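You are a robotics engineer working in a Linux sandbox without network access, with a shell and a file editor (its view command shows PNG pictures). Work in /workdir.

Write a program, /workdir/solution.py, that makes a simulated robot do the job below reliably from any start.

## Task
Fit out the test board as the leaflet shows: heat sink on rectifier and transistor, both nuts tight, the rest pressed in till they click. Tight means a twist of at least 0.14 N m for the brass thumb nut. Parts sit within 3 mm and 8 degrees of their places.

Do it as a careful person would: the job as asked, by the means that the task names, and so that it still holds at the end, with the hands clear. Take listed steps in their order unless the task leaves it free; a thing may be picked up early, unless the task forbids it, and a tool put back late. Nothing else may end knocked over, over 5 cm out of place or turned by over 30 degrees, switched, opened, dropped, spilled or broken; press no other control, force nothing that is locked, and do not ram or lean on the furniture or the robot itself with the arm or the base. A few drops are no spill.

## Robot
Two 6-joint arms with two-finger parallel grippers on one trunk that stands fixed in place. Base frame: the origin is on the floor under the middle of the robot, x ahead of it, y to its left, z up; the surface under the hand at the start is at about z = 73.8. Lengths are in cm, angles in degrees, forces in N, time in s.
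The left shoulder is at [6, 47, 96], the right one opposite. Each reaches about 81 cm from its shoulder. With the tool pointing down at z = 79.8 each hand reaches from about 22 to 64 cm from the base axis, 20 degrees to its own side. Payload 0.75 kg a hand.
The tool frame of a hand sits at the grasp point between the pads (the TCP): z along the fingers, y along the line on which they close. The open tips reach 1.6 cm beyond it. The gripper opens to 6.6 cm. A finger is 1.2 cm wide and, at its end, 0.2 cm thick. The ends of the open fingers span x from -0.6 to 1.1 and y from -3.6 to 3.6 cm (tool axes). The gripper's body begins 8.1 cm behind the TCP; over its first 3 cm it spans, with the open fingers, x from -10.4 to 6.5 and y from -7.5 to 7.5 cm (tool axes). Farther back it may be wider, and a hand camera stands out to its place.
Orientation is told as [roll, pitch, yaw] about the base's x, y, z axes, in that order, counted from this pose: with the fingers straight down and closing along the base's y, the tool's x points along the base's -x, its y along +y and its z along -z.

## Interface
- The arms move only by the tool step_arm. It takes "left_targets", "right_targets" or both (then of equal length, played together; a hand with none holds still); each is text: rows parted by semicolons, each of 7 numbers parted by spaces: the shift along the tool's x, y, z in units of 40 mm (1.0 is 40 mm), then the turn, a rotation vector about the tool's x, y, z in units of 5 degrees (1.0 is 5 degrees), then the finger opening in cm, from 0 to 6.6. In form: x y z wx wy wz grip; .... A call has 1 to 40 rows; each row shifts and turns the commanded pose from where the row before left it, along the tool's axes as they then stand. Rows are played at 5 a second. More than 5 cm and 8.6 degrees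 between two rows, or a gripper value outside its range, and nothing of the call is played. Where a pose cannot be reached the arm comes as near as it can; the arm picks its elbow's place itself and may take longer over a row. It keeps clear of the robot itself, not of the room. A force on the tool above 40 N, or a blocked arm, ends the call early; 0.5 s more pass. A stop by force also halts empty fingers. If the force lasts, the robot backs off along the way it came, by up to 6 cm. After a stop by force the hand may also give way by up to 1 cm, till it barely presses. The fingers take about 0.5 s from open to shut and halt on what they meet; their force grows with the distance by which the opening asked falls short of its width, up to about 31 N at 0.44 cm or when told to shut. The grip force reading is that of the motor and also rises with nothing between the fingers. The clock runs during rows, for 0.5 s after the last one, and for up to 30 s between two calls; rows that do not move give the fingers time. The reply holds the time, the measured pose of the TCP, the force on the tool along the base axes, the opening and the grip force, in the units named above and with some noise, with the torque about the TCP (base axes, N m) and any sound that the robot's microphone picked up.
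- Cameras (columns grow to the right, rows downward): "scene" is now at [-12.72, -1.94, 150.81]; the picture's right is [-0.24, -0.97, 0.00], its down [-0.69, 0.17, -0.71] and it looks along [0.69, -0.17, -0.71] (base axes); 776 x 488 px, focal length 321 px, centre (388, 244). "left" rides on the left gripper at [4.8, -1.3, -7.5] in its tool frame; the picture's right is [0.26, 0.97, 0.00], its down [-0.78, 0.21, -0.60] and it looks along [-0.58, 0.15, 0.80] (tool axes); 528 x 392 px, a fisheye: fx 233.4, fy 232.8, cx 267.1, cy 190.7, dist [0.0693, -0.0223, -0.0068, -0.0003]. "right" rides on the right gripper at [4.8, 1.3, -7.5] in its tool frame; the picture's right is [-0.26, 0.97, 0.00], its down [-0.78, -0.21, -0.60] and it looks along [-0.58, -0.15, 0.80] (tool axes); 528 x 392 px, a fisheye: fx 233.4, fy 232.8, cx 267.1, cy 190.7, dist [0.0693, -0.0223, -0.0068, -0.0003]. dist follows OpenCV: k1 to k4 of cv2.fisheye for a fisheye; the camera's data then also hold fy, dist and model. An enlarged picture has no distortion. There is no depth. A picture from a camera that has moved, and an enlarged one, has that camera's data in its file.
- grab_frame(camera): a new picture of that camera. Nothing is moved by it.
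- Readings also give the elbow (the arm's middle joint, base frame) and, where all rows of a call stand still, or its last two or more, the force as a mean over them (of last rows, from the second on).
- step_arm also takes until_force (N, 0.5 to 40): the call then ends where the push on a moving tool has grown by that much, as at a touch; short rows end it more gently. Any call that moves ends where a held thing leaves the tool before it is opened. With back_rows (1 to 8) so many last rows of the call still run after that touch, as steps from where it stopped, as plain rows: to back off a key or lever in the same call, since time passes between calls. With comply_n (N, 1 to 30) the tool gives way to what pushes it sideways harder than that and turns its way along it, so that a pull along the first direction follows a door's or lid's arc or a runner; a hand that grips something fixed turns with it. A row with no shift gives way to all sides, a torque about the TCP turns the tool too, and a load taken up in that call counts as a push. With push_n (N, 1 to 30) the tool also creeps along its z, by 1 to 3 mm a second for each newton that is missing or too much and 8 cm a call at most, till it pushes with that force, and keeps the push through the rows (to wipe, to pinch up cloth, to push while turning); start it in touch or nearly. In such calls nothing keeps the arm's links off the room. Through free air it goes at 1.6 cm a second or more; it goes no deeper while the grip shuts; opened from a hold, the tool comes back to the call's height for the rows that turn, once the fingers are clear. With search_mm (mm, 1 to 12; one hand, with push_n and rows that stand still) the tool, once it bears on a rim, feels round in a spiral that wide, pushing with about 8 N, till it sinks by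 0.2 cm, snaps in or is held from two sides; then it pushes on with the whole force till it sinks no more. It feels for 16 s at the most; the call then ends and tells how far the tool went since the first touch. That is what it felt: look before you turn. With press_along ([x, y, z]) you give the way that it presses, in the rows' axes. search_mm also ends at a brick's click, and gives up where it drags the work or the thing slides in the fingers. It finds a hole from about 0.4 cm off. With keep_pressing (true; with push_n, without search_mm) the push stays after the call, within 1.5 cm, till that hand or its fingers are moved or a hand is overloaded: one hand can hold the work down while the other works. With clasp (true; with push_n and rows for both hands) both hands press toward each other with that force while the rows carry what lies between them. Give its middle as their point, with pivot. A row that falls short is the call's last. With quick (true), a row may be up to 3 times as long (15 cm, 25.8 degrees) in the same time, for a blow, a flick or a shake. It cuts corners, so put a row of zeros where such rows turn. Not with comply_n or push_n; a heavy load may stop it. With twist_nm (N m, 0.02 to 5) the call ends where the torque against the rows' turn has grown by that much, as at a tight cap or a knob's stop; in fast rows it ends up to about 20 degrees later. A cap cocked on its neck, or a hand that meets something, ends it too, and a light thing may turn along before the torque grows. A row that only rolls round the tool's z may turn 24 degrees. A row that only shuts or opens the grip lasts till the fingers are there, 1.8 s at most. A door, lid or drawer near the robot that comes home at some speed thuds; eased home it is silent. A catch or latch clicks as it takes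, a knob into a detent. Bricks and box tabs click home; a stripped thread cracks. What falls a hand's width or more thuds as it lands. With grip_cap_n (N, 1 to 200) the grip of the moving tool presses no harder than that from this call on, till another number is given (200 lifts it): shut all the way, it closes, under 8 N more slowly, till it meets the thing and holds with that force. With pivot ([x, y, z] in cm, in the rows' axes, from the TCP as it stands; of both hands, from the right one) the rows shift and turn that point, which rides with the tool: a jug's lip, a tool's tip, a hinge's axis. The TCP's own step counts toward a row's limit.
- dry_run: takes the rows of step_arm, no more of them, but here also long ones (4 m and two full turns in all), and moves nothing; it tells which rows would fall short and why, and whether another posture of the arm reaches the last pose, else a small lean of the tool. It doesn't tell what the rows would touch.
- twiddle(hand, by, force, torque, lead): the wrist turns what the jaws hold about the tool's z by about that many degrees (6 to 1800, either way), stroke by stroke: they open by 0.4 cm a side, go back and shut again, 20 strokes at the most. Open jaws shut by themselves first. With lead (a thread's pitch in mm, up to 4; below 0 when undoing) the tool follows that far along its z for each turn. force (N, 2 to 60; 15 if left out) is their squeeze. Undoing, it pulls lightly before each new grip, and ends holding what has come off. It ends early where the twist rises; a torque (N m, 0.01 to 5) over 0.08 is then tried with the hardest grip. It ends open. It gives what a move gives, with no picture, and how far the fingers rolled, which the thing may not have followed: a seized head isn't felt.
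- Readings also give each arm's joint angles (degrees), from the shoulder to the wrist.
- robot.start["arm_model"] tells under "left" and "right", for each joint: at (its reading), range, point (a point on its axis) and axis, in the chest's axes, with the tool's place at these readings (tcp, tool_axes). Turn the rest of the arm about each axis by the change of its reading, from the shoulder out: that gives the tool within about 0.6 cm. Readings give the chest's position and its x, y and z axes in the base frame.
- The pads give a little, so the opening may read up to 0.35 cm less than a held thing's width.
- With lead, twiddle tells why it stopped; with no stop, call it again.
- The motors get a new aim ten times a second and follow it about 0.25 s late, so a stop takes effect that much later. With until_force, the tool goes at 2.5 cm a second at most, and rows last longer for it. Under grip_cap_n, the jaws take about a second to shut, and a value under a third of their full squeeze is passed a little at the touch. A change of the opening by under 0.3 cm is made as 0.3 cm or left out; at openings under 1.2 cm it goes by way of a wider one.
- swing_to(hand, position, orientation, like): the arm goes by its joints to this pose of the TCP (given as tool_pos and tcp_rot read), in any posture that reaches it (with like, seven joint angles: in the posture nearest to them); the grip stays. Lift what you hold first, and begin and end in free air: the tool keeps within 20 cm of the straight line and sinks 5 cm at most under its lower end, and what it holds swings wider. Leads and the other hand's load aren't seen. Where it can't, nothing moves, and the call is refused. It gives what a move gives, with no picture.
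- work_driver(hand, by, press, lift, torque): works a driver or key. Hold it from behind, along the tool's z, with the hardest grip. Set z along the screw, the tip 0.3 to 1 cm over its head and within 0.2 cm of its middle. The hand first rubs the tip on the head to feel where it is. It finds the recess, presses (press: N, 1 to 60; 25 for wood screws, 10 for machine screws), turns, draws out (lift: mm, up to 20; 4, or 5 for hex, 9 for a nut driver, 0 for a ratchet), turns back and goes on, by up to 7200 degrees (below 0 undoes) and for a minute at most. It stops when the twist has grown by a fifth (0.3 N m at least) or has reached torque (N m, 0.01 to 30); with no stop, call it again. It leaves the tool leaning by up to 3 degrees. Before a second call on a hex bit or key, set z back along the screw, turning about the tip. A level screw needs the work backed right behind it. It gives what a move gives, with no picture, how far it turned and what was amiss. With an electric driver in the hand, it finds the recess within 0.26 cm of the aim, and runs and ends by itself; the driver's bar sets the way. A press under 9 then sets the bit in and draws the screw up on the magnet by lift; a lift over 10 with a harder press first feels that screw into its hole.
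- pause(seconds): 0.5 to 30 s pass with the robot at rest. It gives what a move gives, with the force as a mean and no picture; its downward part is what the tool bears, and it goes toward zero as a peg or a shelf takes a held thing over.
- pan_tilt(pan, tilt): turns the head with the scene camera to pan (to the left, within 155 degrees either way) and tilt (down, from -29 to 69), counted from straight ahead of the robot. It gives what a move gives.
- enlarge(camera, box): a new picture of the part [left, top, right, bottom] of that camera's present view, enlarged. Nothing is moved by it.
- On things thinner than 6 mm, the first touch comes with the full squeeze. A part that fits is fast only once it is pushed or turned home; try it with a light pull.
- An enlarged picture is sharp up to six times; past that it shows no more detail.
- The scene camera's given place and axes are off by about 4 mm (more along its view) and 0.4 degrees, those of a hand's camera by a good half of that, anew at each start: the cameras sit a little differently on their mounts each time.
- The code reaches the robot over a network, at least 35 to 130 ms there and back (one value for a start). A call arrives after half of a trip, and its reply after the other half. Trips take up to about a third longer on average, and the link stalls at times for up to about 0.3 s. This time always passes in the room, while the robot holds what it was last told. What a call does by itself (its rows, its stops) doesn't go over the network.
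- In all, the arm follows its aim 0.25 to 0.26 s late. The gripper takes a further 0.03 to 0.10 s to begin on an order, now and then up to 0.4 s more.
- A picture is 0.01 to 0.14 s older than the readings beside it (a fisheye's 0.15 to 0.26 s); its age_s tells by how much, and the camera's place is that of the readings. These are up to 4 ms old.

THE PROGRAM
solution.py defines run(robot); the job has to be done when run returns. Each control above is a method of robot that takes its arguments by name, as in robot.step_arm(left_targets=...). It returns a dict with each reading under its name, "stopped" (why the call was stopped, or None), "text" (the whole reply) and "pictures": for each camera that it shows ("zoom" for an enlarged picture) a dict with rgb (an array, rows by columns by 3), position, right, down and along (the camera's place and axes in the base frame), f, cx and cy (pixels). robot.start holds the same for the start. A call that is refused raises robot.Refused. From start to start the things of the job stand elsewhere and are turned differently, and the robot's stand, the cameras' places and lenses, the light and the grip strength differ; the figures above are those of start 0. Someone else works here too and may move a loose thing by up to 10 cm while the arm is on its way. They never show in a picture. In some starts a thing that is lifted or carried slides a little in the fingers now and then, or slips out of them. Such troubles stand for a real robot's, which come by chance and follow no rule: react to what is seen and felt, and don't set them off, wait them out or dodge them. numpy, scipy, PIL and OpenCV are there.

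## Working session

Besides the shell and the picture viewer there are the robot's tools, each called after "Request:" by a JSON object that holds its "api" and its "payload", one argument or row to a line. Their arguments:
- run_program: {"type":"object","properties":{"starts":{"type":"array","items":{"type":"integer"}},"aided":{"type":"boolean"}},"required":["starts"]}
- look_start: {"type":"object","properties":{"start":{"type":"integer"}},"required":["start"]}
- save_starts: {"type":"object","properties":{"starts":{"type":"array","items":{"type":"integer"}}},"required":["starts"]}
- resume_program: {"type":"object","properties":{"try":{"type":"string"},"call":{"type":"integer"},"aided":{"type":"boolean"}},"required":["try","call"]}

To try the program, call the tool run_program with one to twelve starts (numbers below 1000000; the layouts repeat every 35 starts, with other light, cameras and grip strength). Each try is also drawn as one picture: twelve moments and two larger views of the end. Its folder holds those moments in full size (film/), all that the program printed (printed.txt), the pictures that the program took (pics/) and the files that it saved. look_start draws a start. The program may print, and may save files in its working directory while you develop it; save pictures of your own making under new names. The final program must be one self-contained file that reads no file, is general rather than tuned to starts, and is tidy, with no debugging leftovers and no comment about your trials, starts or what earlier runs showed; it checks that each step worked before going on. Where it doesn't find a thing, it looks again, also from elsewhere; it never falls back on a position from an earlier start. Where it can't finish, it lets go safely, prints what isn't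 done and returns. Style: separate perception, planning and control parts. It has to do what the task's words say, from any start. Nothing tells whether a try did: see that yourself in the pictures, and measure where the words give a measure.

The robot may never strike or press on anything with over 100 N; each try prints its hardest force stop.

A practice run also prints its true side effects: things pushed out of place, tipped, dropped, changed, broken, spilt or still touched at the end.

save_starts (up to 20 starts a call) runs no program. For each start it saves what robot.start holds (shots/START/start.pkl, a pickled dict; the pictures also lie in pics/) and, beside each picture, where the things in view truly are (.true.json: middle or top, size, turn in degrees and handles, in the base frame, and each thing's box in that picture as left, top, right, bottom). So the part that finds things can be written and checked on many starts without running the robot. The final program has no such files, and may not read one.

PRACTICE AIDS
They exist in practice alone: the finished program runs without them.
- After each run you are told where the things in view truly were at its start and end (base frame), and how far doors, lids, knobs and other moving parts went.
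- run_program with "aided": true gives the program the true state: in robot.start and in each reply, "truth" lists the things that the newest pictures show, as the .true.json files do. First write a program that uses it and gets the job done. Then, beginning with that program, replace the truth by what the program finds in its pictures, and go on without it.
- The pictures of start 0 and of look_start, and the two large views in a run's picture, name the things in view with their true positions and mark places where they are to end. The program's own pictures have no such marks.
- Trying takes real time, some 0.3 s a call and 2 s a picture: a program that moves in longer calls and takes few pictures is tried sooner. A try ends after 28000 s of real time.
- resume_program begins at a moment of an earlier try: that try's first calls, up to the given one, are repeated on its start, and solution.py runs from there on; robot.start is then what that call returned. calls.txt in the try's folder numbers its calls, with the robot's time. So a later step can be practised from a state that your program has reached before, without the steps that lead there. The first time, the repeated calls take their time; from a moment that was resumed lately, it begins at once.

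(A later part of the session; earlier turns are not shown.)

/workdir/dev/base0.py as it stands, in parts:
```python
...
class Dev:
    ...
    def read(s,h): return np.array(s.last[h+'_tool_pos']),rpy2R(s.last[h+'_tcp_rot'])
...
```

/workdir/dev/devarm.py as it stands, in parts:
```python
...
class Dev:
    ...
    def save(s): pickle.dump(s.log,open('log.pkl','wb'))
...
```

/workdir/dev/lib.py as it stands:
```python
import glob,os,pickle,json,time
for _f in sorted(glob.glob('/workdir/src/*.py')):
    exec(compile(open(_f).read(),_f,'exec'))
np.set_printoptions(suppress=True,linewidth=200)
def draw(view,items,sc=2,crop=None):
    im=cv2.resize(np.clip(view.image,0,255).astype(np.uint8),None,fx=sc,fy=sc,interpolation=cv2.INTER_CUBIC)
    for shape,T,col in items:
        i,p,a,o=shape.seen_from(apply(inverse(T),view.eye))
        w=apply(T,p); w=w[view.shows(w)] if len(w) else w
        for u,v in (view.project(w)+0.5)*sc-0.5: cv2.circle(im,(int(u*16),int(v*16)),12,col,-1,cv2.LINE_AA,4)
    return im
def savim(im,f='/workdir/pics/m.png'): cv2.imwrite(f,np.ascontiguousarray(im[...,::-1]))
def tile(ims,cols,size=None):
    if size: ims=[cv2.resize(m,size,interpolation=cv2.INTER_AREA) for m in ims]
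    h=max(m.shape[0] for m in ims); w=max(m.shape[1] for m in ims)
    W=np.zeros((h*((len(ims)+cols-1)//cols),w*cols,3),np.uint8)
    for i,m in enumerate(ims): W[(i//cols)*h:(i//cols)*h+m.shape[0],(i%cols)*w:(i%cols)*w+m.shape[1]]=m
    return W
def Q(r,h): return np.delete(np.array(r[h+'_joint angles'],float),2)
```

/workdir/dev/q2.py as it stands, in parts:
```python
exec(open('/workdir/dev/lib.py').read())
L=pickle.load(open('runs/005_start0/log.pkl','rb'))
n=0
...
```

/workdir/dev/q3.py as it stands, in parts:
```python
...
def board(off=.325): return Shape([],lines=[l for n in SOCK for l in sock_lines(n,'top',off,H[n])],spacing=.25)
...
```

View /workdir/pics/m.png

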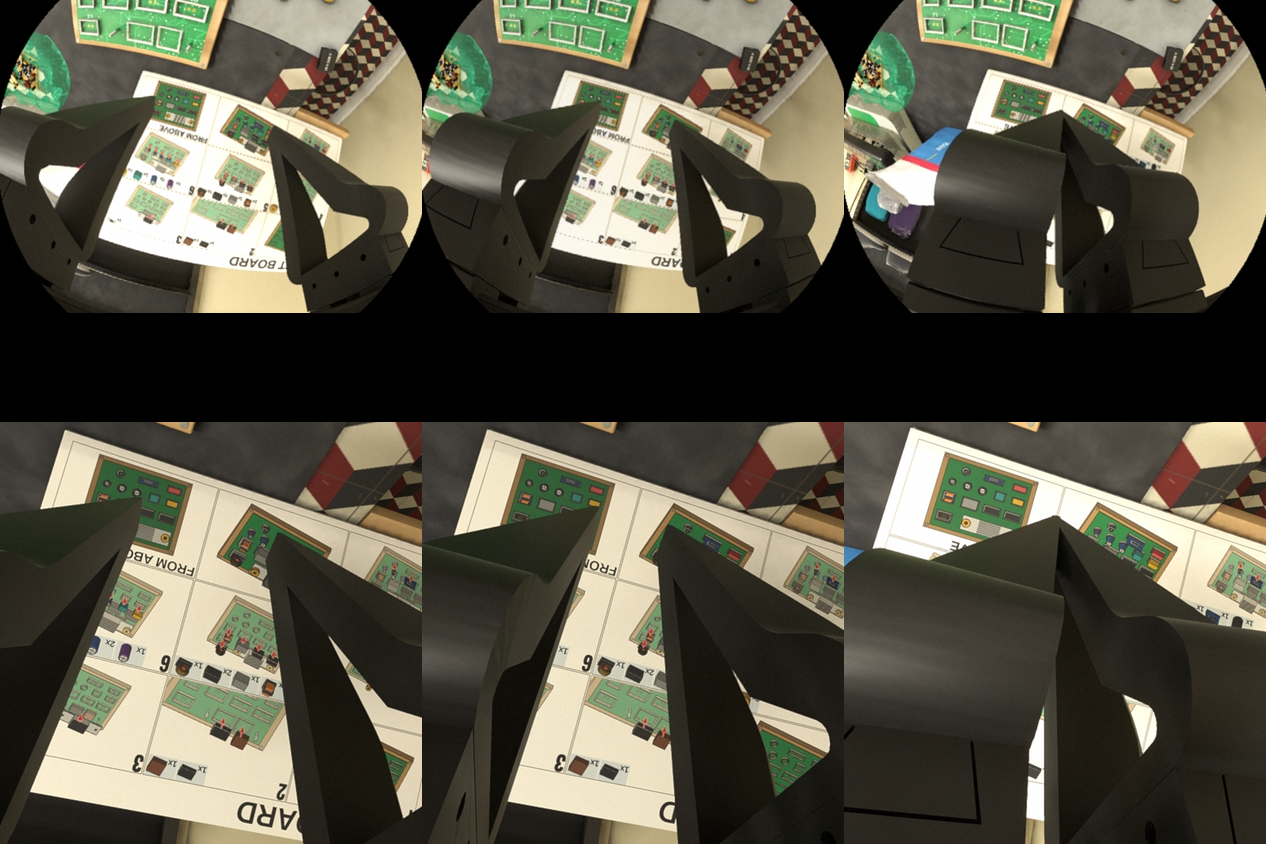

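View /workdir/pics/m2.png

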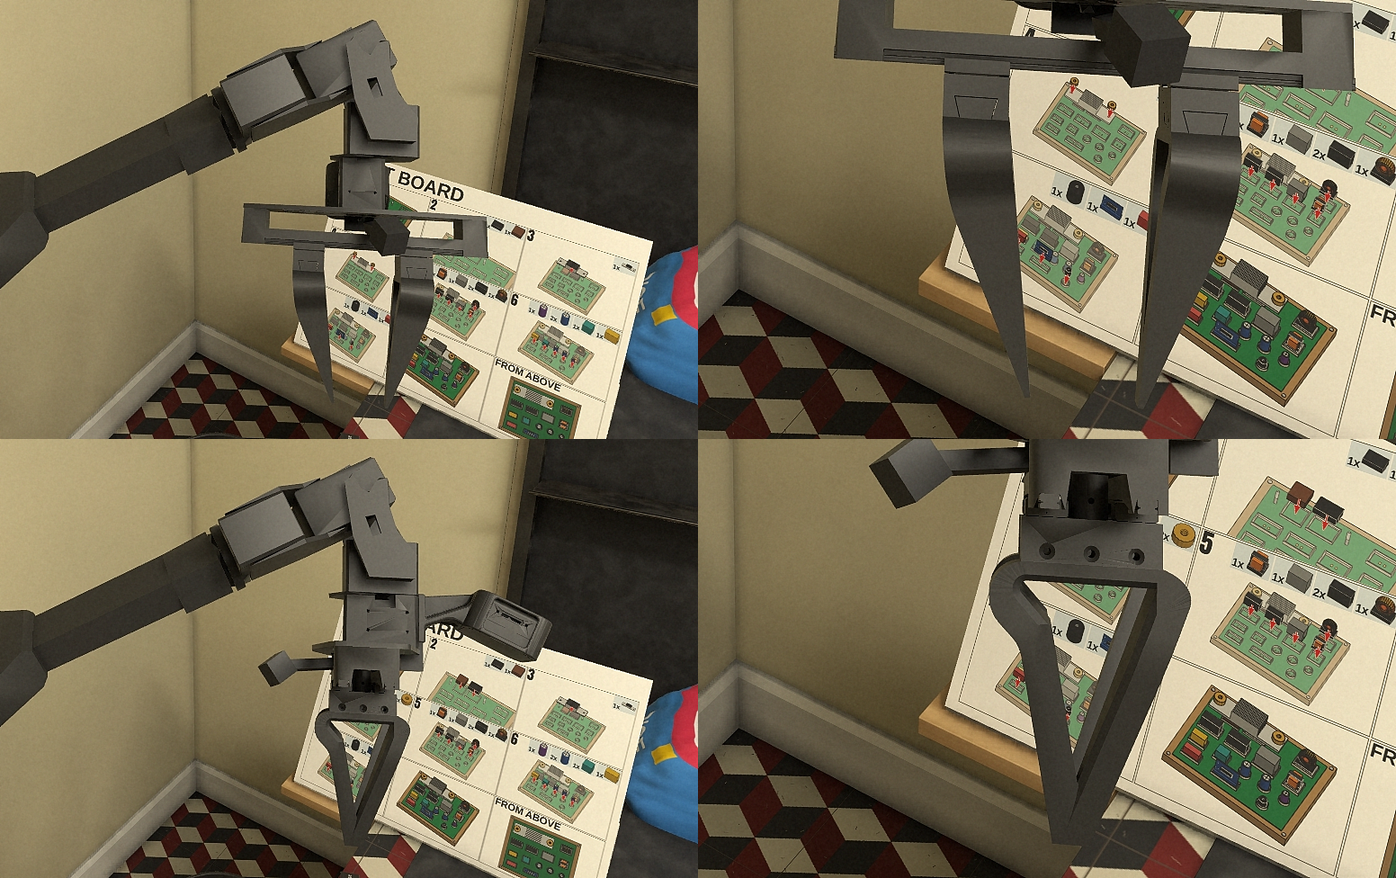

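```bash
cd /workdir && cat dev/q5.py dev/q6.py dev/q7.py | head -90; python3 - <<'E'
from PIL import Image
a=Image.open('runs/008_start0/pics/024_zoom.png').crop((230,0,630,488)).resize((800,976),Image.LANCZOS)
b=Image.open('runs/008_start0/pics/028_zoom.png').crop((170,0,600,488)).resize((860,976),Image.LANCZOS)
import numpy as np
W=Image.new('RGB',(1660,976));W.paste(a,(0,0));W.paste(b,(800,0))
W=Image.fromarray((255*(np.asarray(W)/255)**0.6).astype('u1'));W.save('pics/m.png')
E
```

```text
__name__='x'; exec(open('/workdir/dev/q3.py').read())
from scipy.optimize import least_squares
SOCK,H,OFF=pickle.load(open('dev/board.pkl','rb'))
for n in SOCK: H[n]=.35 if n in('rect','trans') else .55; OFF[n]=.29; SOCK[n][0]*=1.0035; SOCK[n][1]*=1.0035
data=pickle.load(open('dev/bfit.pkl','rb')); Ls={s:pickle.load(open(f'runs/006_start{s}/log.pkl','rb')) for s in (0,12,5)}
B=Shape([],lines=[l for n in SOCK for l in sock_lines(n,'top',OFF[n],H[n])],spacing=.25)
st=pickle.load(open('shots/0/start.pkl','rb')); CH={h:Chain(st['arm_model'][h],np.array([0,0,96.])) for h in HANDS}
def mount(h):
    s=1 if h=='left' else -1
    return pose(np.array([[.2561*s,-.7758,-.5767],[.9666,.2054*s,.1529*s],[0,-.5967,.8025]]),[4.79,-1.27*s,-7.5])
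obs={}
for s,i,t,T,sup in data:
    v=View(list(Ls[s][i][1]['pictures'].values())[0]); h=t.split()[1]
    if h=='scene':
        f=fit_shape([v],B,T,[1,1,1,5,5,5],(.2,.12,.08,.05,.05)); print(s,f.pose[:3,3].round(2),f.support); continue
    f=fit_shape([v],B,T,[1,1,1,5,5,5],(.2,.12,.08,.05,.05))
    j=i
    while not Ls[s][j][0].startswith('move'): j-=1
    r=Ls[s][j][1]; q=CH[h].solve(v.pose@inverse(mount(h)),Q(r,h),-20)
    obs.setdefault((s,h),[]).append(dict(q=q,qr=Q(r,h),qc=Ls[s][j][2][h],cam=inverse(f.pose)@v.pose,t=t,sup=f.support,info=f.information))
pickle.dump(obs,open('dev/obs.pkl','wb'))
exec(open('/workdir/dev/lib.py').read())
from scipy.optimize import least_squares
obs=pickle.load(open('dev/obs.pkl','rb'))
st=pickle.load(open('shots/0/start.pkl','rb')); CH={h:Chain(st['arm_model'][h],np.array([0,0,96.])) for h in HANDS}
def mount(h):
    s=1 if h=='left' else -1
    return pose(np.array([[.2561*s,-.7758,-.5767],[.9666,.2054*s,.1529*s],[0,-.5967,.8025]]),[4.79,-1.27*s,-7.5])
def grav(ch,q):
    T,p,a=ch.frames(q); el=p[2]; wr=p[3]
    ms=[(0.79,ch.shoulder+(el-ch.shoulder)*.7,1),(0.32,el+(wr-el)*.35,2),(0.41,el+(wr-el)*.83,3),(.12,wr+T[:3,2]*4.7,4),(.6,wr+T[:3,2]*10.5-T[:3,0]*2.4,5)]
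    tau=np.zeros(6)
    for m,c,k in ms:
        for j in range(k+1): tau[j]+=np.cross(c-p[j],[0,0,-9.81*m])@a[j]/100
    return tau
BC={0:(53.4,4.8),12:(48.4,-.2),5:(43.4,-.2)}
for mode in ('off','off+g','off+g+sg','off+g+sg+dir'):
  for s in BC:
    O=[(k,o) for k,h in enumerate(HANDS) for o in obs[s,h] if o['sup']>.55]
    for k,o in O: o['g']=grav(CH[HANDS[k]],o['q'])
    def res(x):
        Tb=nudged(pose(turn('z',-90),[*BC[s],75.5]),np.r_[x[:3],0,0,x[3]]); out=[]
        for k,o in O:
            p=x[5+k*30:35+k*30]; h=HANDS[k]; q=o['q']+p[:6]
            if '+g' in mode: q=q+p[12:18]*o['g']
            if '+sg' in mode: q=q+p[18:24]*np.tanh(o['g']/.05)
            if '+dir' in mode: q=q+p[24:30]*np.clip((o['qc']-o['q']+[0,1.4,.5,0,0,0])/[.3,.8,.5,.5,.3,.5],-1,1)
            C=CH[h].forward(q)@nudged(mount(h),p[6:12]); M=o['cam'].copy(); M[:3,3]*=1+x[4]/100
            out.append(difference(Tb@pose(None,[0,0,0]),C@inverse(M))/[.05,.05,.05,.15,.15,.15])
        pr=np.r_[np.ones(6)/3,np.ones(3)/.25,np.ones(3)/.25,np.ones(6)/1,np.ones(12)/.5]
        return np.r_[np.ravel(out),x[5:]*np.tile(pr,2),x[:5]/[2,2,1,.3,1]]
    r=least_squares(res,np.zeros(65)); e=r.fun[:len(O)*6].reshape(-1,6)*[.05,.05,.05,.15,.15,.15]
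    print(mode,s,'rms',e.std(0).round(2),'board',r.x[:5].round(2))
    if mode in('off+g+sg+dir','off+g'):
      for k in (0,1): print('    ',[r.x[5+k*30+6*j:11+k*30+6*j].round(2).tolist() for j in range(5 if 'dir' in mode else 3)])
print(np.mean([o['q']-o['qr'] for o in obs[0,'left']],0).round(2),np.std([o['q']-o['qr'] for o in obs[0,'left']],0).round(2))
exec(open('/workdir/dev/q6.py').read().split("BC=")[0])
def precise(ch,r,h):
    q=Q(r,h); T=tool_pose(r[h+'_tool_pos'],r[h+'_tcp_rot'])
    e=difference(T,ch.forward(q)); J=ch.jacobian(q); W=1/np.array([.01,.01,.01,.03,.03,.03])
    return q+np.linalg.lstsq(np.vstack([J*W[:,None],np.eye(6)/.03]),np.r_[e*W,np.zeros(6)],rcond=None)[0]
def tau(ch,r,h,q):
    J=ch.jacobian(q,ch.frames(q)[1][3]); return np.degrees(J[:3]).T@np.array(r.get(h+'_mean force',r[h+'_ft_force']))/100+J[3:].T@np.array(r[h+'_moment'])
if __name__=='__main__':
  for s in (0,12,5):
    L=pickle.load(open(f'runs/006_start{s}/log.pkl','rb'))
    for h in HANDS:
        D=[]
        for t,r,c in L:
            if t=='move '+h:
                q=precise(CH[h],r,h); D.append((q-c[h],tau(CH[h],r,h,q),grav(CH[h],q)))
        D=np.array(D); out=[]
        for j in range(6):
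            A=np.c_[D[:,1,j],D[:,2,j]]; x=np.linalg.lstsq(A,D[:,0,j],rcond=None)[0]
            out.append('%5.2f %5.2f (%.2f|f%.2f)'%(x[0],x[1] if j else 0,(D[:,0,j]-A@x).std(),np.percentile(abs(D[:,1,j]),70)))
        print(s,h[0],' '.join(out))
  L=pickle.load(open(f'runs/007_start0/log.pkl','rb')); h='left'; P=[(r,c) for t,r,c in L if t=='p'][14:]
  K=np.array([1.33,.216,.252,5.5,1.54,5.5])
  for j in range(6):
    Z=[(precise(CH[h],r,h),c[h],r) for r,c in P[j*16:j*16+16]]
    print(j,'q ',np.array([q[j]-Z[0][0][j] for q,c,r in Z]).round(2)); print('  tau',np.array([tau(CH[h],r,h,q)[j] for q,c,r in Z]).round(2))
```

View /workdir/pics/m.png

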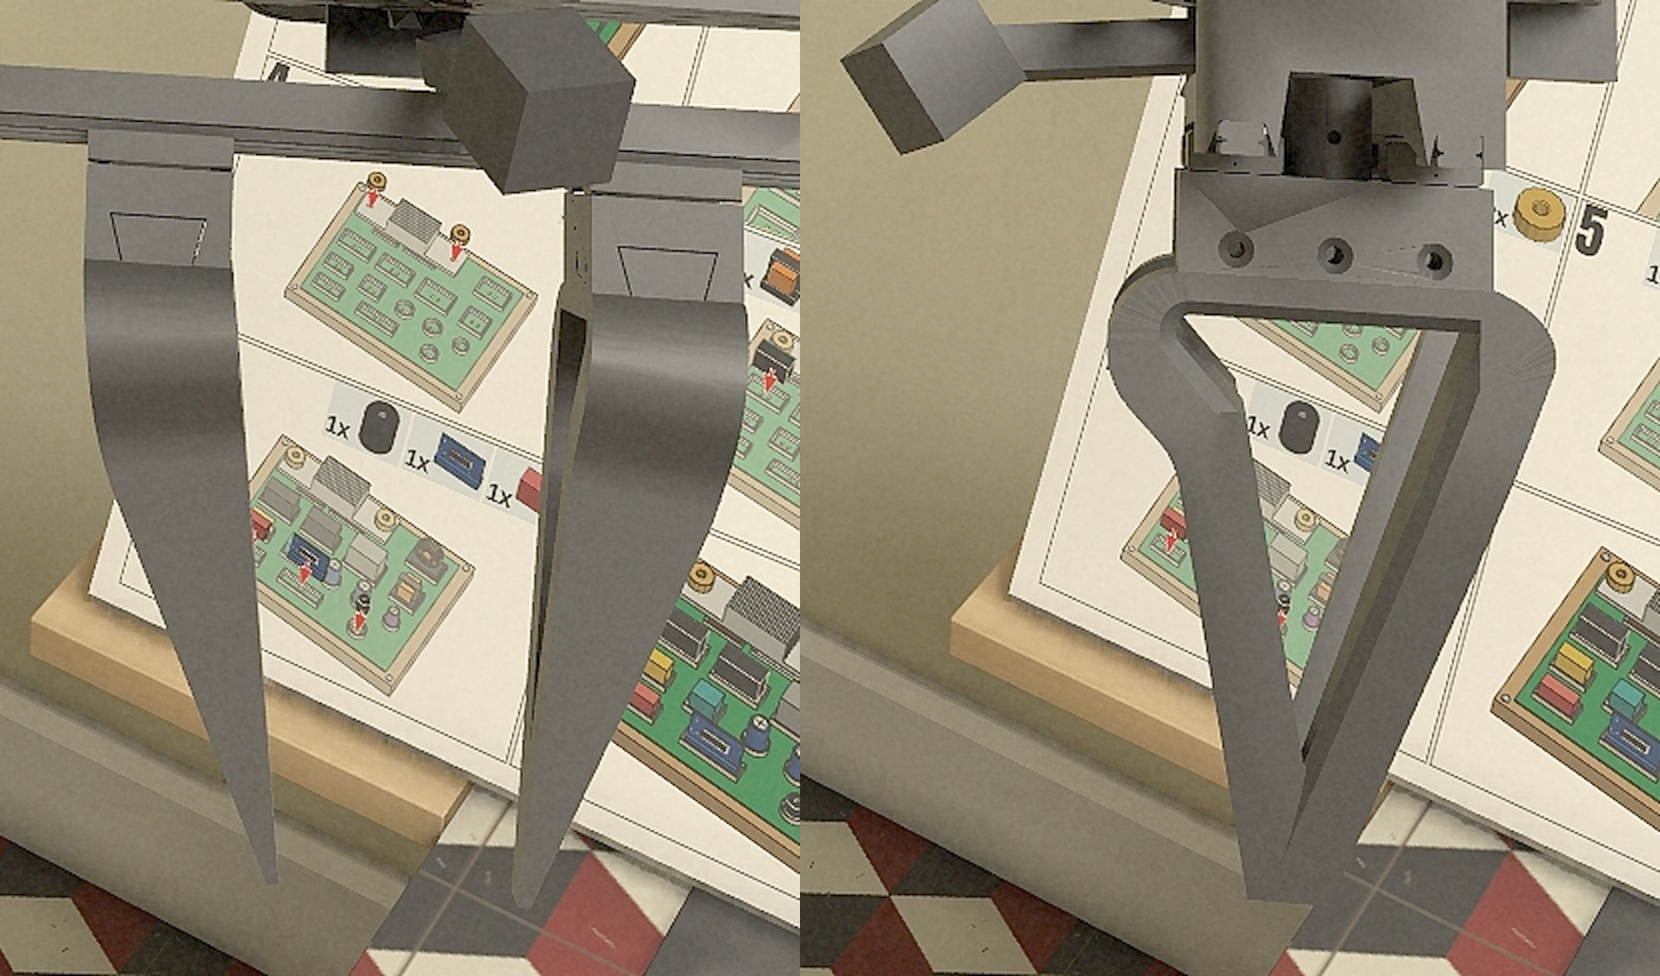

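```bash
cd /workdir && python3 - <<'E'
exec(open('dev/lib.py').read())
L=pickle.load(open('runs/005_start0/log.pkl','rb'))
ims=[]
for t,r,c in L:
    if t.startswith('part'):
        p=list(r['pictures'].values())[0]; im=p['rgb'].copy(); cv2.putText(im,t[5:],(5,30),0,.9,(255,0,255),2); ims.append(im); print(t,im.shape,round(p['f']),end=' | ')
savim(tile(ims,6,(280,280)))
print(pickle.load(open('dev/board.pkl','rb')))
for t in L[0][1].get('truth',[])[:3]: print(t)
E
```

```text
part power transistor (528, 528, 3) 708 | part power transistor (528, 528, 3) 692 | part long heat sink (528, 528, 3) 333 | part long heat sink (528, 528, 3) 333 | part black box capacitor (528, 528, 3) 706 | part black box capacitor (528, 528, 3) 683 | part yellow box capacitor (528, 528, 3) 701 | part yellow box capacitor (528, 528, 3) 682 | part blue can capacitor (528, 528, 3) 708 | part blue can capacitor (528, 528, 3) 681 | part purple can capacitor (528, 528, 3) 708 | part purple can capacitor (528, 528, 3) 687 | part nut (528, 528, 3) 711 | part nut (528, 528, 3) 686 | part bridge rectifier (528, 528, 3) 703 | part bridge rectifier (528, 528, 3) 682 | part choke coil (528, 528, 3) 712 | part choke coil (528, 528, 3) 690 | part black box capacitor (528, 528, 3) 703 | part black box capacitor (528, 528, 3) 682 | part grey box capacitor (528, 528, 3) 693 | part grey box capacitor (528, 528, 3) 678 | part small transformer (528, 528, 3) 711 | part small transformer (528, 528, 3) 676 | part plug-in relay (528, 528, 3) 671 | part plug-in relay (528, 528, 3) 589 | part blue can capacitor (528, 528, 3) 612 | part blue can capacitor (528, 528, 3) 637 | part fuse carrier (528, 528, 3) 629 | part fuse carrier (528, 528, 3) 584 | part control card (528, 528, 3) 621 | part control card (528, 528, 3) 648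 | part round buzzer (528, 528, 3) 632 | part round buzzer (528, 528, 3) 653 | ({'rect': [np.float64(-5.4813523004712685), np.float64(5.773261195100531), 2.8, 2.8], 'trans': [np.float64(-1.1482160227351021), np.float64(5.770106138004395), 3.6, 2.4], 'L1': [np.float64(7.734813541783077), np.float64(5.78374606054166), 3.2, 2.0], 'C1': [np.float64(-7.661317235843537), np.float64(1.0643558992035342), 3.6, 1.6], 'C2': [np.float64(-2.535242900699815), np.float64(1.0601614159878523), 3.6, 1.6], 'C3': [np.float64(2.79626505466249), np.float64(1.0564525305276993), 3.6, 2.2], 'T1': [np.float64(7.9317110421971995), np.float64(1.0617824686471973), 2.4, 2.2], 'C4': [np.float64(-8.065990042510148), np.float64(-2.8715533228050627), 2.6, 1.3], 'K1': [np.float64(-3.527685407984454), np.float64(-2.875015003242668), 2.1, 1.7], 'C5': [np.float64(0.8259330564575125), np.float64(-2.8827714637737474), 1.6, 0], 'C6': [np.float64(4.482130791074005), np.float64(-2.887407165761048), 1.6, 0], 'C7': [np.float64(8.138382947151939), np.float64(-2.891431614316803), 1.3, 0], 'F1': [np.float64(-7.680868073141048), np.float64(-6.227374438944649), 3, 1.2], 'J1': [np.float64(-1.1551661374577296), np.float64(-6.23557664176928), 4.4, 1.0], 'B1': [np.float64(5.769389612205556), np.float64(-6.249333047193916), 1.5, 0]}, {'rect': np.float64(0.3680868071968764), 'trans': np.float64(0.3730079067916814), 'L1': np.float64(0.5370434945618303), 'C1': np.float64(0.5818868104951853), 'C2': np.float64(0.586496041378996), 'C3': np.float64(0.5828597602348162), 'T1': np.float64(0.566006899125473), 'C4': np.float64(0.5902535745459179), 'K1': np.float64(0.5880514243395305), 'C5': np.float64(0.562042703811225), 'C6': np.float64(0.561678616862907), 'C7': np.float64(0.5572639052362841), 'F1': np.float64(0.6036249998791419), 'J1':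 np.float64(0.5996655062796745), 'B1': np.float64(0.569315604942133)}, {'rect': np.float64(0.2680689434153764), 'trans': np.float64(0.2605683799338362), 'L1': np.float64(0.2824896325158344), 'C1': np.float64(0.27530487186587854), 'C2': np.float64(0.26879055912537997), 'C3': np.float64(0.26676477633507245), 'T1': np.float64(0.2918984266005174), 'C4': np.float64(0.2825002197739986), 'K1': np.float64(0.28240207463285577), 'C5': np.float64(0.2844445576220605), 'C6': np.float64(0.2833323833629077), 'C7': np.float64(0.26764355794674066), 'F1': np.float64(0.2840533285901064), 'J1': np.float64(0.2917258812672967), 'B1': np.float64(0.2892252317696855)})
{'name': 'bridge rectifier', 'centre': [44.8, -14.9, 74.4], 'size': [2.8, 2.8, 1.2], 'yaw': 29.0, 'tilt': 0, 'foot_top_z': [73.8, 75.0]}
{'name': 'power transistor', 'centre': [54.3, 32.8, 74.4], 'size': [3.6, 2.4, 1.2], 'yaw': -159.0, 'tilt': 0, 'foot_top_z': [73.8, 75.0]}
{'name': 'long heat sink', 'centre': [40.2, 7.7, 75.0], 'size': [13.4, 3.6, 2.5], 'yaw': -81.0, 'tilt': 0, 'foot_top_z': [73.8, 76.3]}
```

View /workdir/pics/m.png

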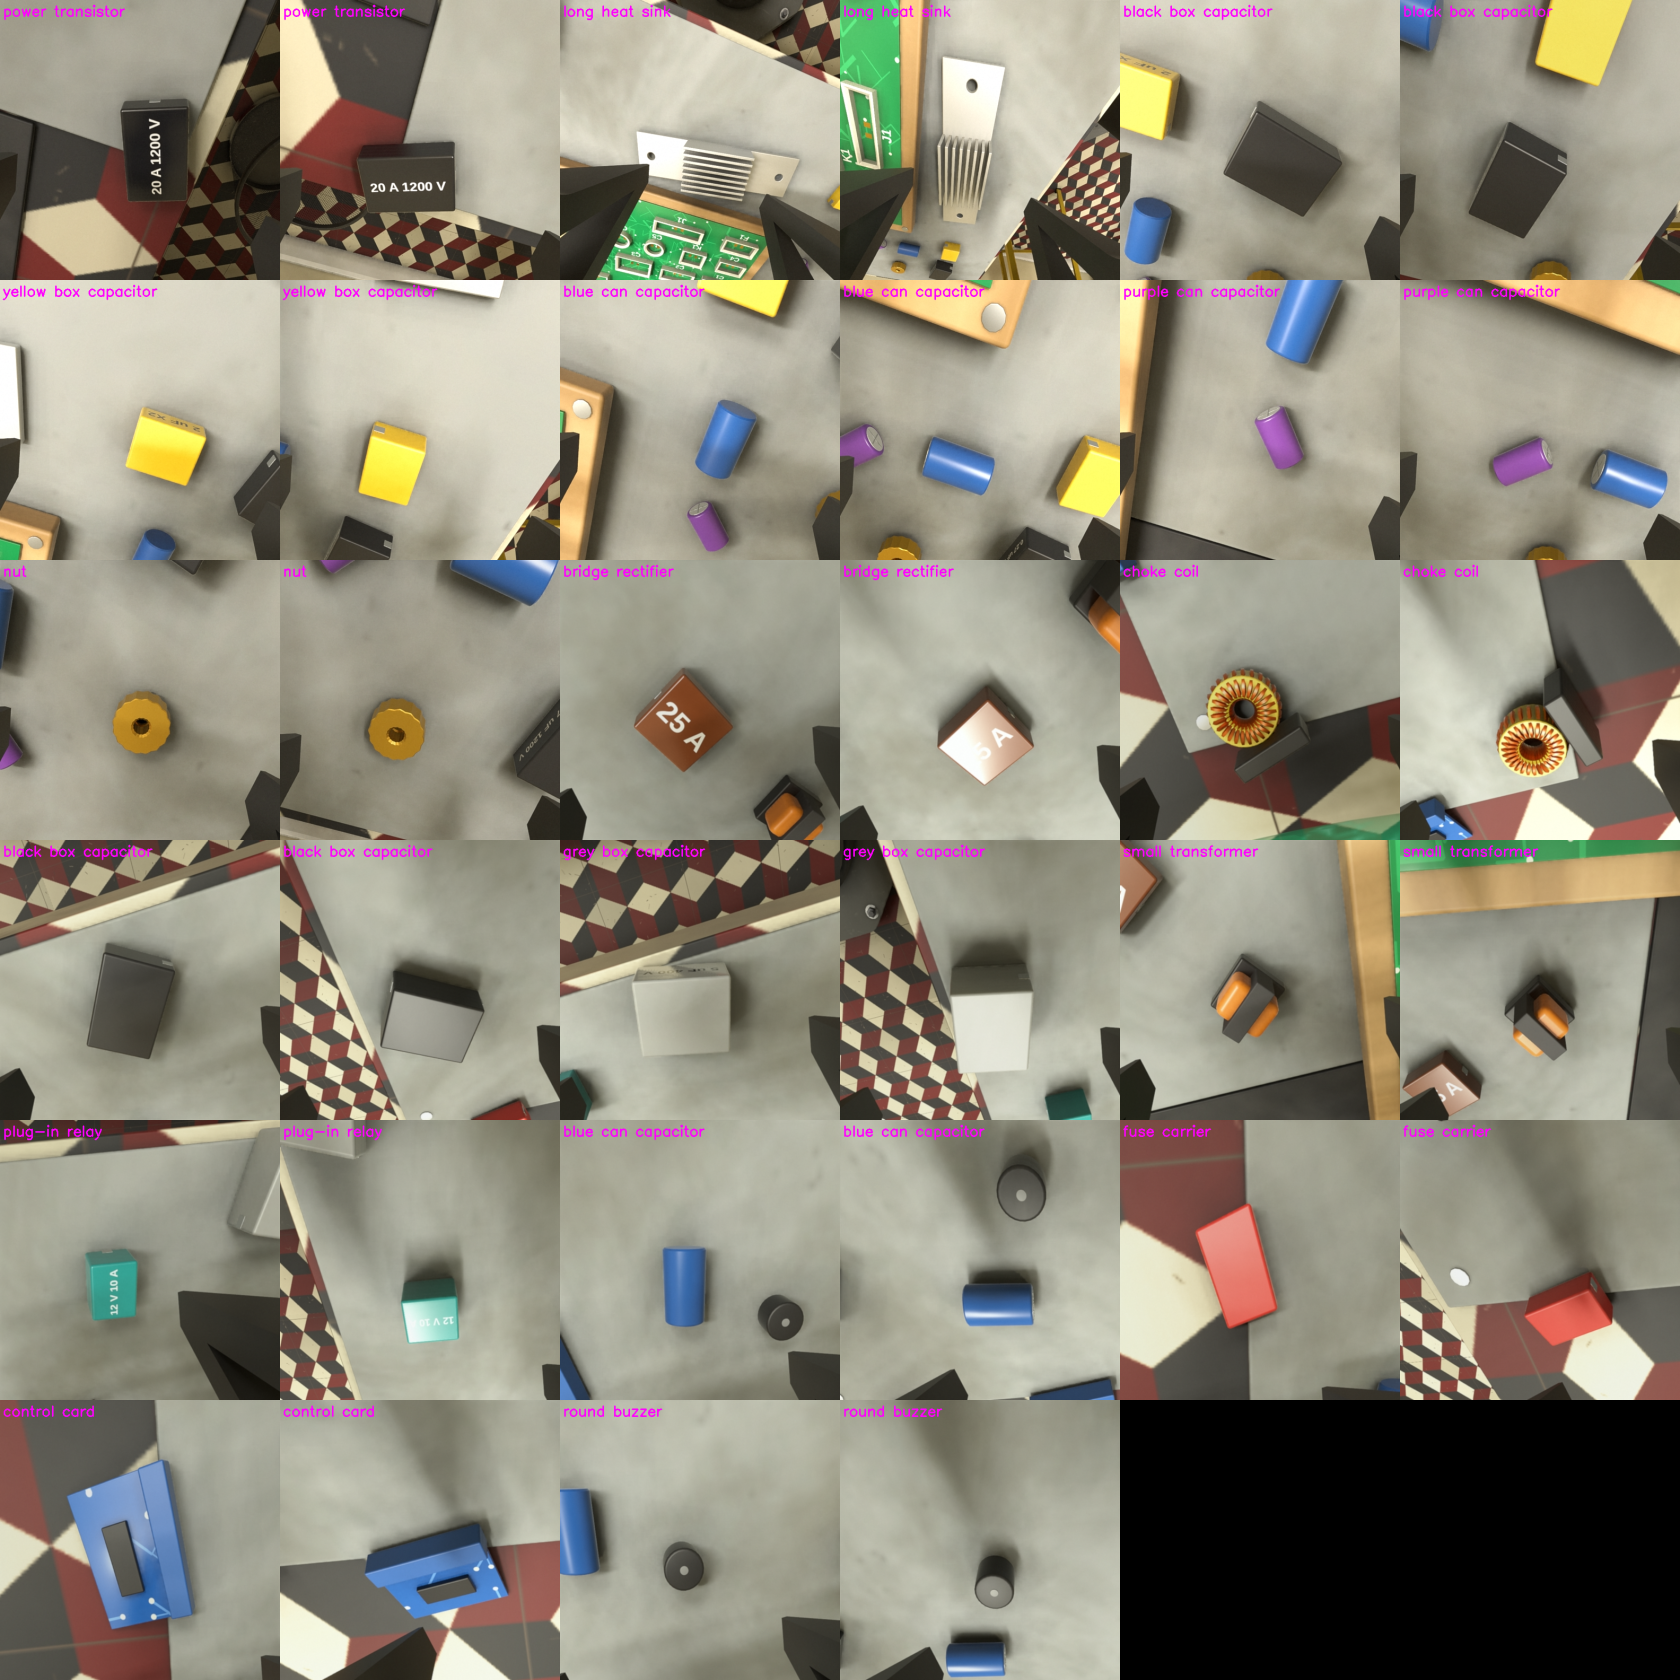

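```bash
cd /workdir && python3 dev/q6.py; python3 - <<'E'
import pickle,numpy as np
s=pickle.load(open('/workdir/shots/0/start.pkl','rb'))
print([k for k in s]); print(s['arm_model']['left']['range']); print({k:v for k,v in s['pictures']['left'].items() if k!='rgb'})
import json
t=json.load(open('/workdir/shots/0/pics/000_scene.true.json')) if False else None
E
ls shots/0 shots/0/pics; head -c 900 shots/0/pics/000_scene.true.json
```

```text
off 0 rms [0.04 0.03 0.05 0.3  0.2  0.12] board [ 1.22 -0.4   0.12 -0.68  1.31]
off 12 rms [0.03 0.04 0.05 0.38 0.3  0.13] board [ 0.53 -0.3   0.38 -0.54  1.11]
off 5 rms [0.03 0.03 0.05 0.22 0.21 0.1 ] board [ 0.13 -0.01  0.15  0.18  1.23]
off+g 0 rms [0.04 0.04 0.05 0.28 0.19 0.12] board [ 1.26 -0.37  0.14 -0.61  1.26]
     [[-0.64, 0.48, -0.47, 2.68, -3.67, 0.43], [-0.1, 0.03, -0.02, -0.22, -0.18, -0.0], [0.0, 0.0, 0.01, -0.16, -0.12, -0.19]]
     [[-1.34, 0.26, -0.44, 1.61, -1.89, -1.38], [0.12, 0.11, -0.18, -0.03, 0.26, -0.02], [0.0, -0.01, 0.11, -1.33, -0.25, 0.01]]
off+g 12 rms [0.03 0.03 0.05 0.38 0.29 0.13] board [ 0.51 -0.36  0.45 -0.59  1.1 ]
     [[-0.33, 0.71, -0.55, 2.55, -2.3, -4.97], [-0.07, -0.11, -0.04, 0.26, 0.16, 0.05], [-0.0, -0.06, 0.03, -0.35, -0.43, -0.02]]
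     [[-1.43, -0.5, -0.83, 2.33, 0.2, -0.56], [-0.01, 0.19, 0.28, 0.28, -0.03, -0.02], [-0.0, -0.01, 0.36, 0.05, -0.58, -0.2]]
off+g 5 rms [0.03 0.03 0.05 0.21 0.19 0.11] board [ 0.11 -0.05  0.35  0.13  1.11]
     [[0.07, 0.27, -0.03, 0.31, -0.45, -2.5], [-0.13, 0.0, 0.22, -0.07, -0.06, 0.02], [0.0, -0.01, -0.08, -0.7, -0.28, -0.15]]
     [[1.52, 0.59, -0.61, -4.56, -0.17, 2.44], [-0.08, 0.01, -0.08, -0.0, -0.11, 0.01], [-0.0, 0.02, -0.02, -0.6, -0.57, -0.02]]
off+g+sg 0 rms [0.04 0.04 0.05 0.28 0.19 0.12] board [ 1.28 -0.35  0.14 -0.59  1.16]
off+g+sg 12 rms [0.03 0.04 0.05 0.37 0.29 0.13] board [ 0.5  -0.35  0.48 -0.59  1.  ]
off+g+sg 5 rms [0.02 0.03 0.05 0.21 0.18 0.1 ] board [ 0.11 -0.05  0.37  0.14  1.11]
off+g+sg+dir 0 rms [0.04 0.04 0.05 0.27 0.19 0.1 ] board [ 1.34 -0.3   0.08 -0.52  1.2 ]
     [[-0.75, 0.76, -0.7, 2.68, -3.69, 0.45], [-0.11, 0.03, -0.0, -0.22, -0.2, -0.0], [-0.0, -0.02, 0.07, -0.03, 0.03, -0.09], [0.0, 0.02, -0.02, -0.01, -0.05, -0.47], [-0.01, 0.01, 0.03, 0.06, 0.0, -0.08]]
     [[-1.39, -0.59, -0.36, 1.72, -1.74, -1.6], [0.15, 0.08, -0.22, 0.06, 0.28, -0.01], [0.0, 0.14, 0.06, -0.94, 0.02, 0.01], [0.0, -0.02, -0.01, -0.15, -0.19, 0.02], [0.01, -0.05, 0.5, -0.09, 0.2, -0.06]]
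off+g+sg+dir 12 rms [0.03 0.04 0.04 0.36 0.29 0.13] board [ 0.58 -0.37  0.33 -0.61  1.08]
     [[-0.4, 0.86, -0.37, 2.6, -2.38, -5.03], [-0.06, -0.12, -0.08, 0.22, 0.16, 0.05], [-0.0, -0.05, -0.07, 0.33, 0.69, 0.01], [-0.0, 0.02, -0.01, -0.08, -0.19, 0.04], [0.02, -0.05, -0.07, 0.19, -0.01, -0.09]]
     [[-1.48, -0.33, -1.42, 2.3, 0.12, -0.57], [-0.01, 0.2, 0.29, 0.3, -0.05, -0.02], [-0.0, -0.01, 0.52, 0.41, -0.52, -0.12], [0.0, -0.01, -0.04, -0.14, -0.03, -0.6], [-0.02, -0.02, 0.0, -0.07, -0.02, -0.09]]
off+g+sg+dir 5 rms [0.02 0.03 0.05 0.2  0.18 0.1 ] board [ 0.08 -0.04  0.35  0.16  1.06]
     [[0.08, 0.34, 0.12, 0.34, -0.51, -2.39], [-0.13, 0.01, 0.23, -0.1, -0.07, 0.02], [0.0, -0.03, -0.09, -0.11, 0.19, -0.07], [-0.0, 0.01, 0.0, -0.05, -0.07, -0.34], [0.03, 0.01, -0.02, 0.13, 0.0, -0.14]]
     [[1.54, 0.68, -1.09, -4.54, -0.23, 2.46], [-0.07, -0.0, -0.11, 0.02, -0.12, 0.02], [-0.0, 0.01, 0.15, -1.37, -0.67, -0.01], [0.0, 0.02, -0.03, 0.0, -0.02, -0.04], [-0.03, 0.03, 0.04, -0.23, -0.01, -0.07]]
[-0.02  0.08 -0.38  0.03  0.19 -0.1 ] [0.04 0.08 0.15 0.06 0.08 0.12]
['stopped', 'text', 'clock', 'left_tool_pos', 'left_tcp_rot', 'left_ft_force', 'left_moment', 'left_width', 'left_grasp_force', 'left_joint angles', 'left_elbow', 'right_tool_pos', 'right_tcp_rot', 'right_ft_force', 'right_moment', 'right_width', 'right_grasp_force', 'right_joint angles', 'right_elbow', 'chest position', 'chest axes', 'head pan, tilt', 'pictures', 'arm_model']
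[[-175.0, 175.0], [-104.0, 70.0], [0.0, 0.0], [2.0, 178.0], [-175.0, 175.0], [-105.0, 126.0], [-175.0, 175.0]]
{'position': array([ 30.48,  21.34, 112.39]), 'right': array([-0.2517,  0.9676,  0.0168]), 'down': array([0.7865, 0.1945, 0.5862]), 'along': array([ 0.564 ,  0.1608, -0.81  ]), 'f': 233.4, 'cx': 267.1, 'cy': 190.7, 'fy': 232.8, 'dist': array([ 0.0693, -0.0223, -0.0068, -0.0003]), 'model': 'fisheye', 'age_s': 0.199}
shots/0:
pics
start.pkl

shots/0/pics:
000_left.json
000_left.png
000_left.true.json
000_right.json
000_right.png
000_right.true.json
000_scene.json
000_scene.png
000_scene.true.json
{"time_s": 0.0, "things": [{"name": "bridge rectifier", "centre": [44.8, -14.9, 74.4], "size": [2.8, 2.8, 1.2], "yaw": 29.0, "tilt": 0, "foot_top_z": [73.8, 75.0], "box": [378, 279, 391, 292]}, {"name": "power transistor", "centre": [54.3, 32.8, 74.4], "size": [3.6, 2.4, 1.2], "yaw": -159.0, "tilt": 0, "foot_top_z": [73.8, 75.0], "box": [214, 284, 227, 298]}, {"name": "long heat sink", "centre": [40.2, 7.7, 75.0], "size": [13.4, 3.6, 2.5], "yaw": -81.0, "tilt": 0, "foot_top_z": [73.8, 76.3], "box": [284, 301, 335, 328]}, {"name": "choke coil", "centre": [53.7, -29.8, 74.7], "size": [3.2, 2.0, 3.8], "yaw": -70.0, "tilt": 95, "foot_top_z": [73.5, 75.9], "box": [415, 247, 428, 260]}, {"name": "black box capacitor", "centre": [35.3, -25.6, 74.6], "size": [3.6, 1.6, 2.6], "yaw": -30.0, "tilt": 90, "foot_top_z": [73.8, 75.4], "box": [423, 296, 435, 311]}, {"name": "black box capacitor", "centr
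```

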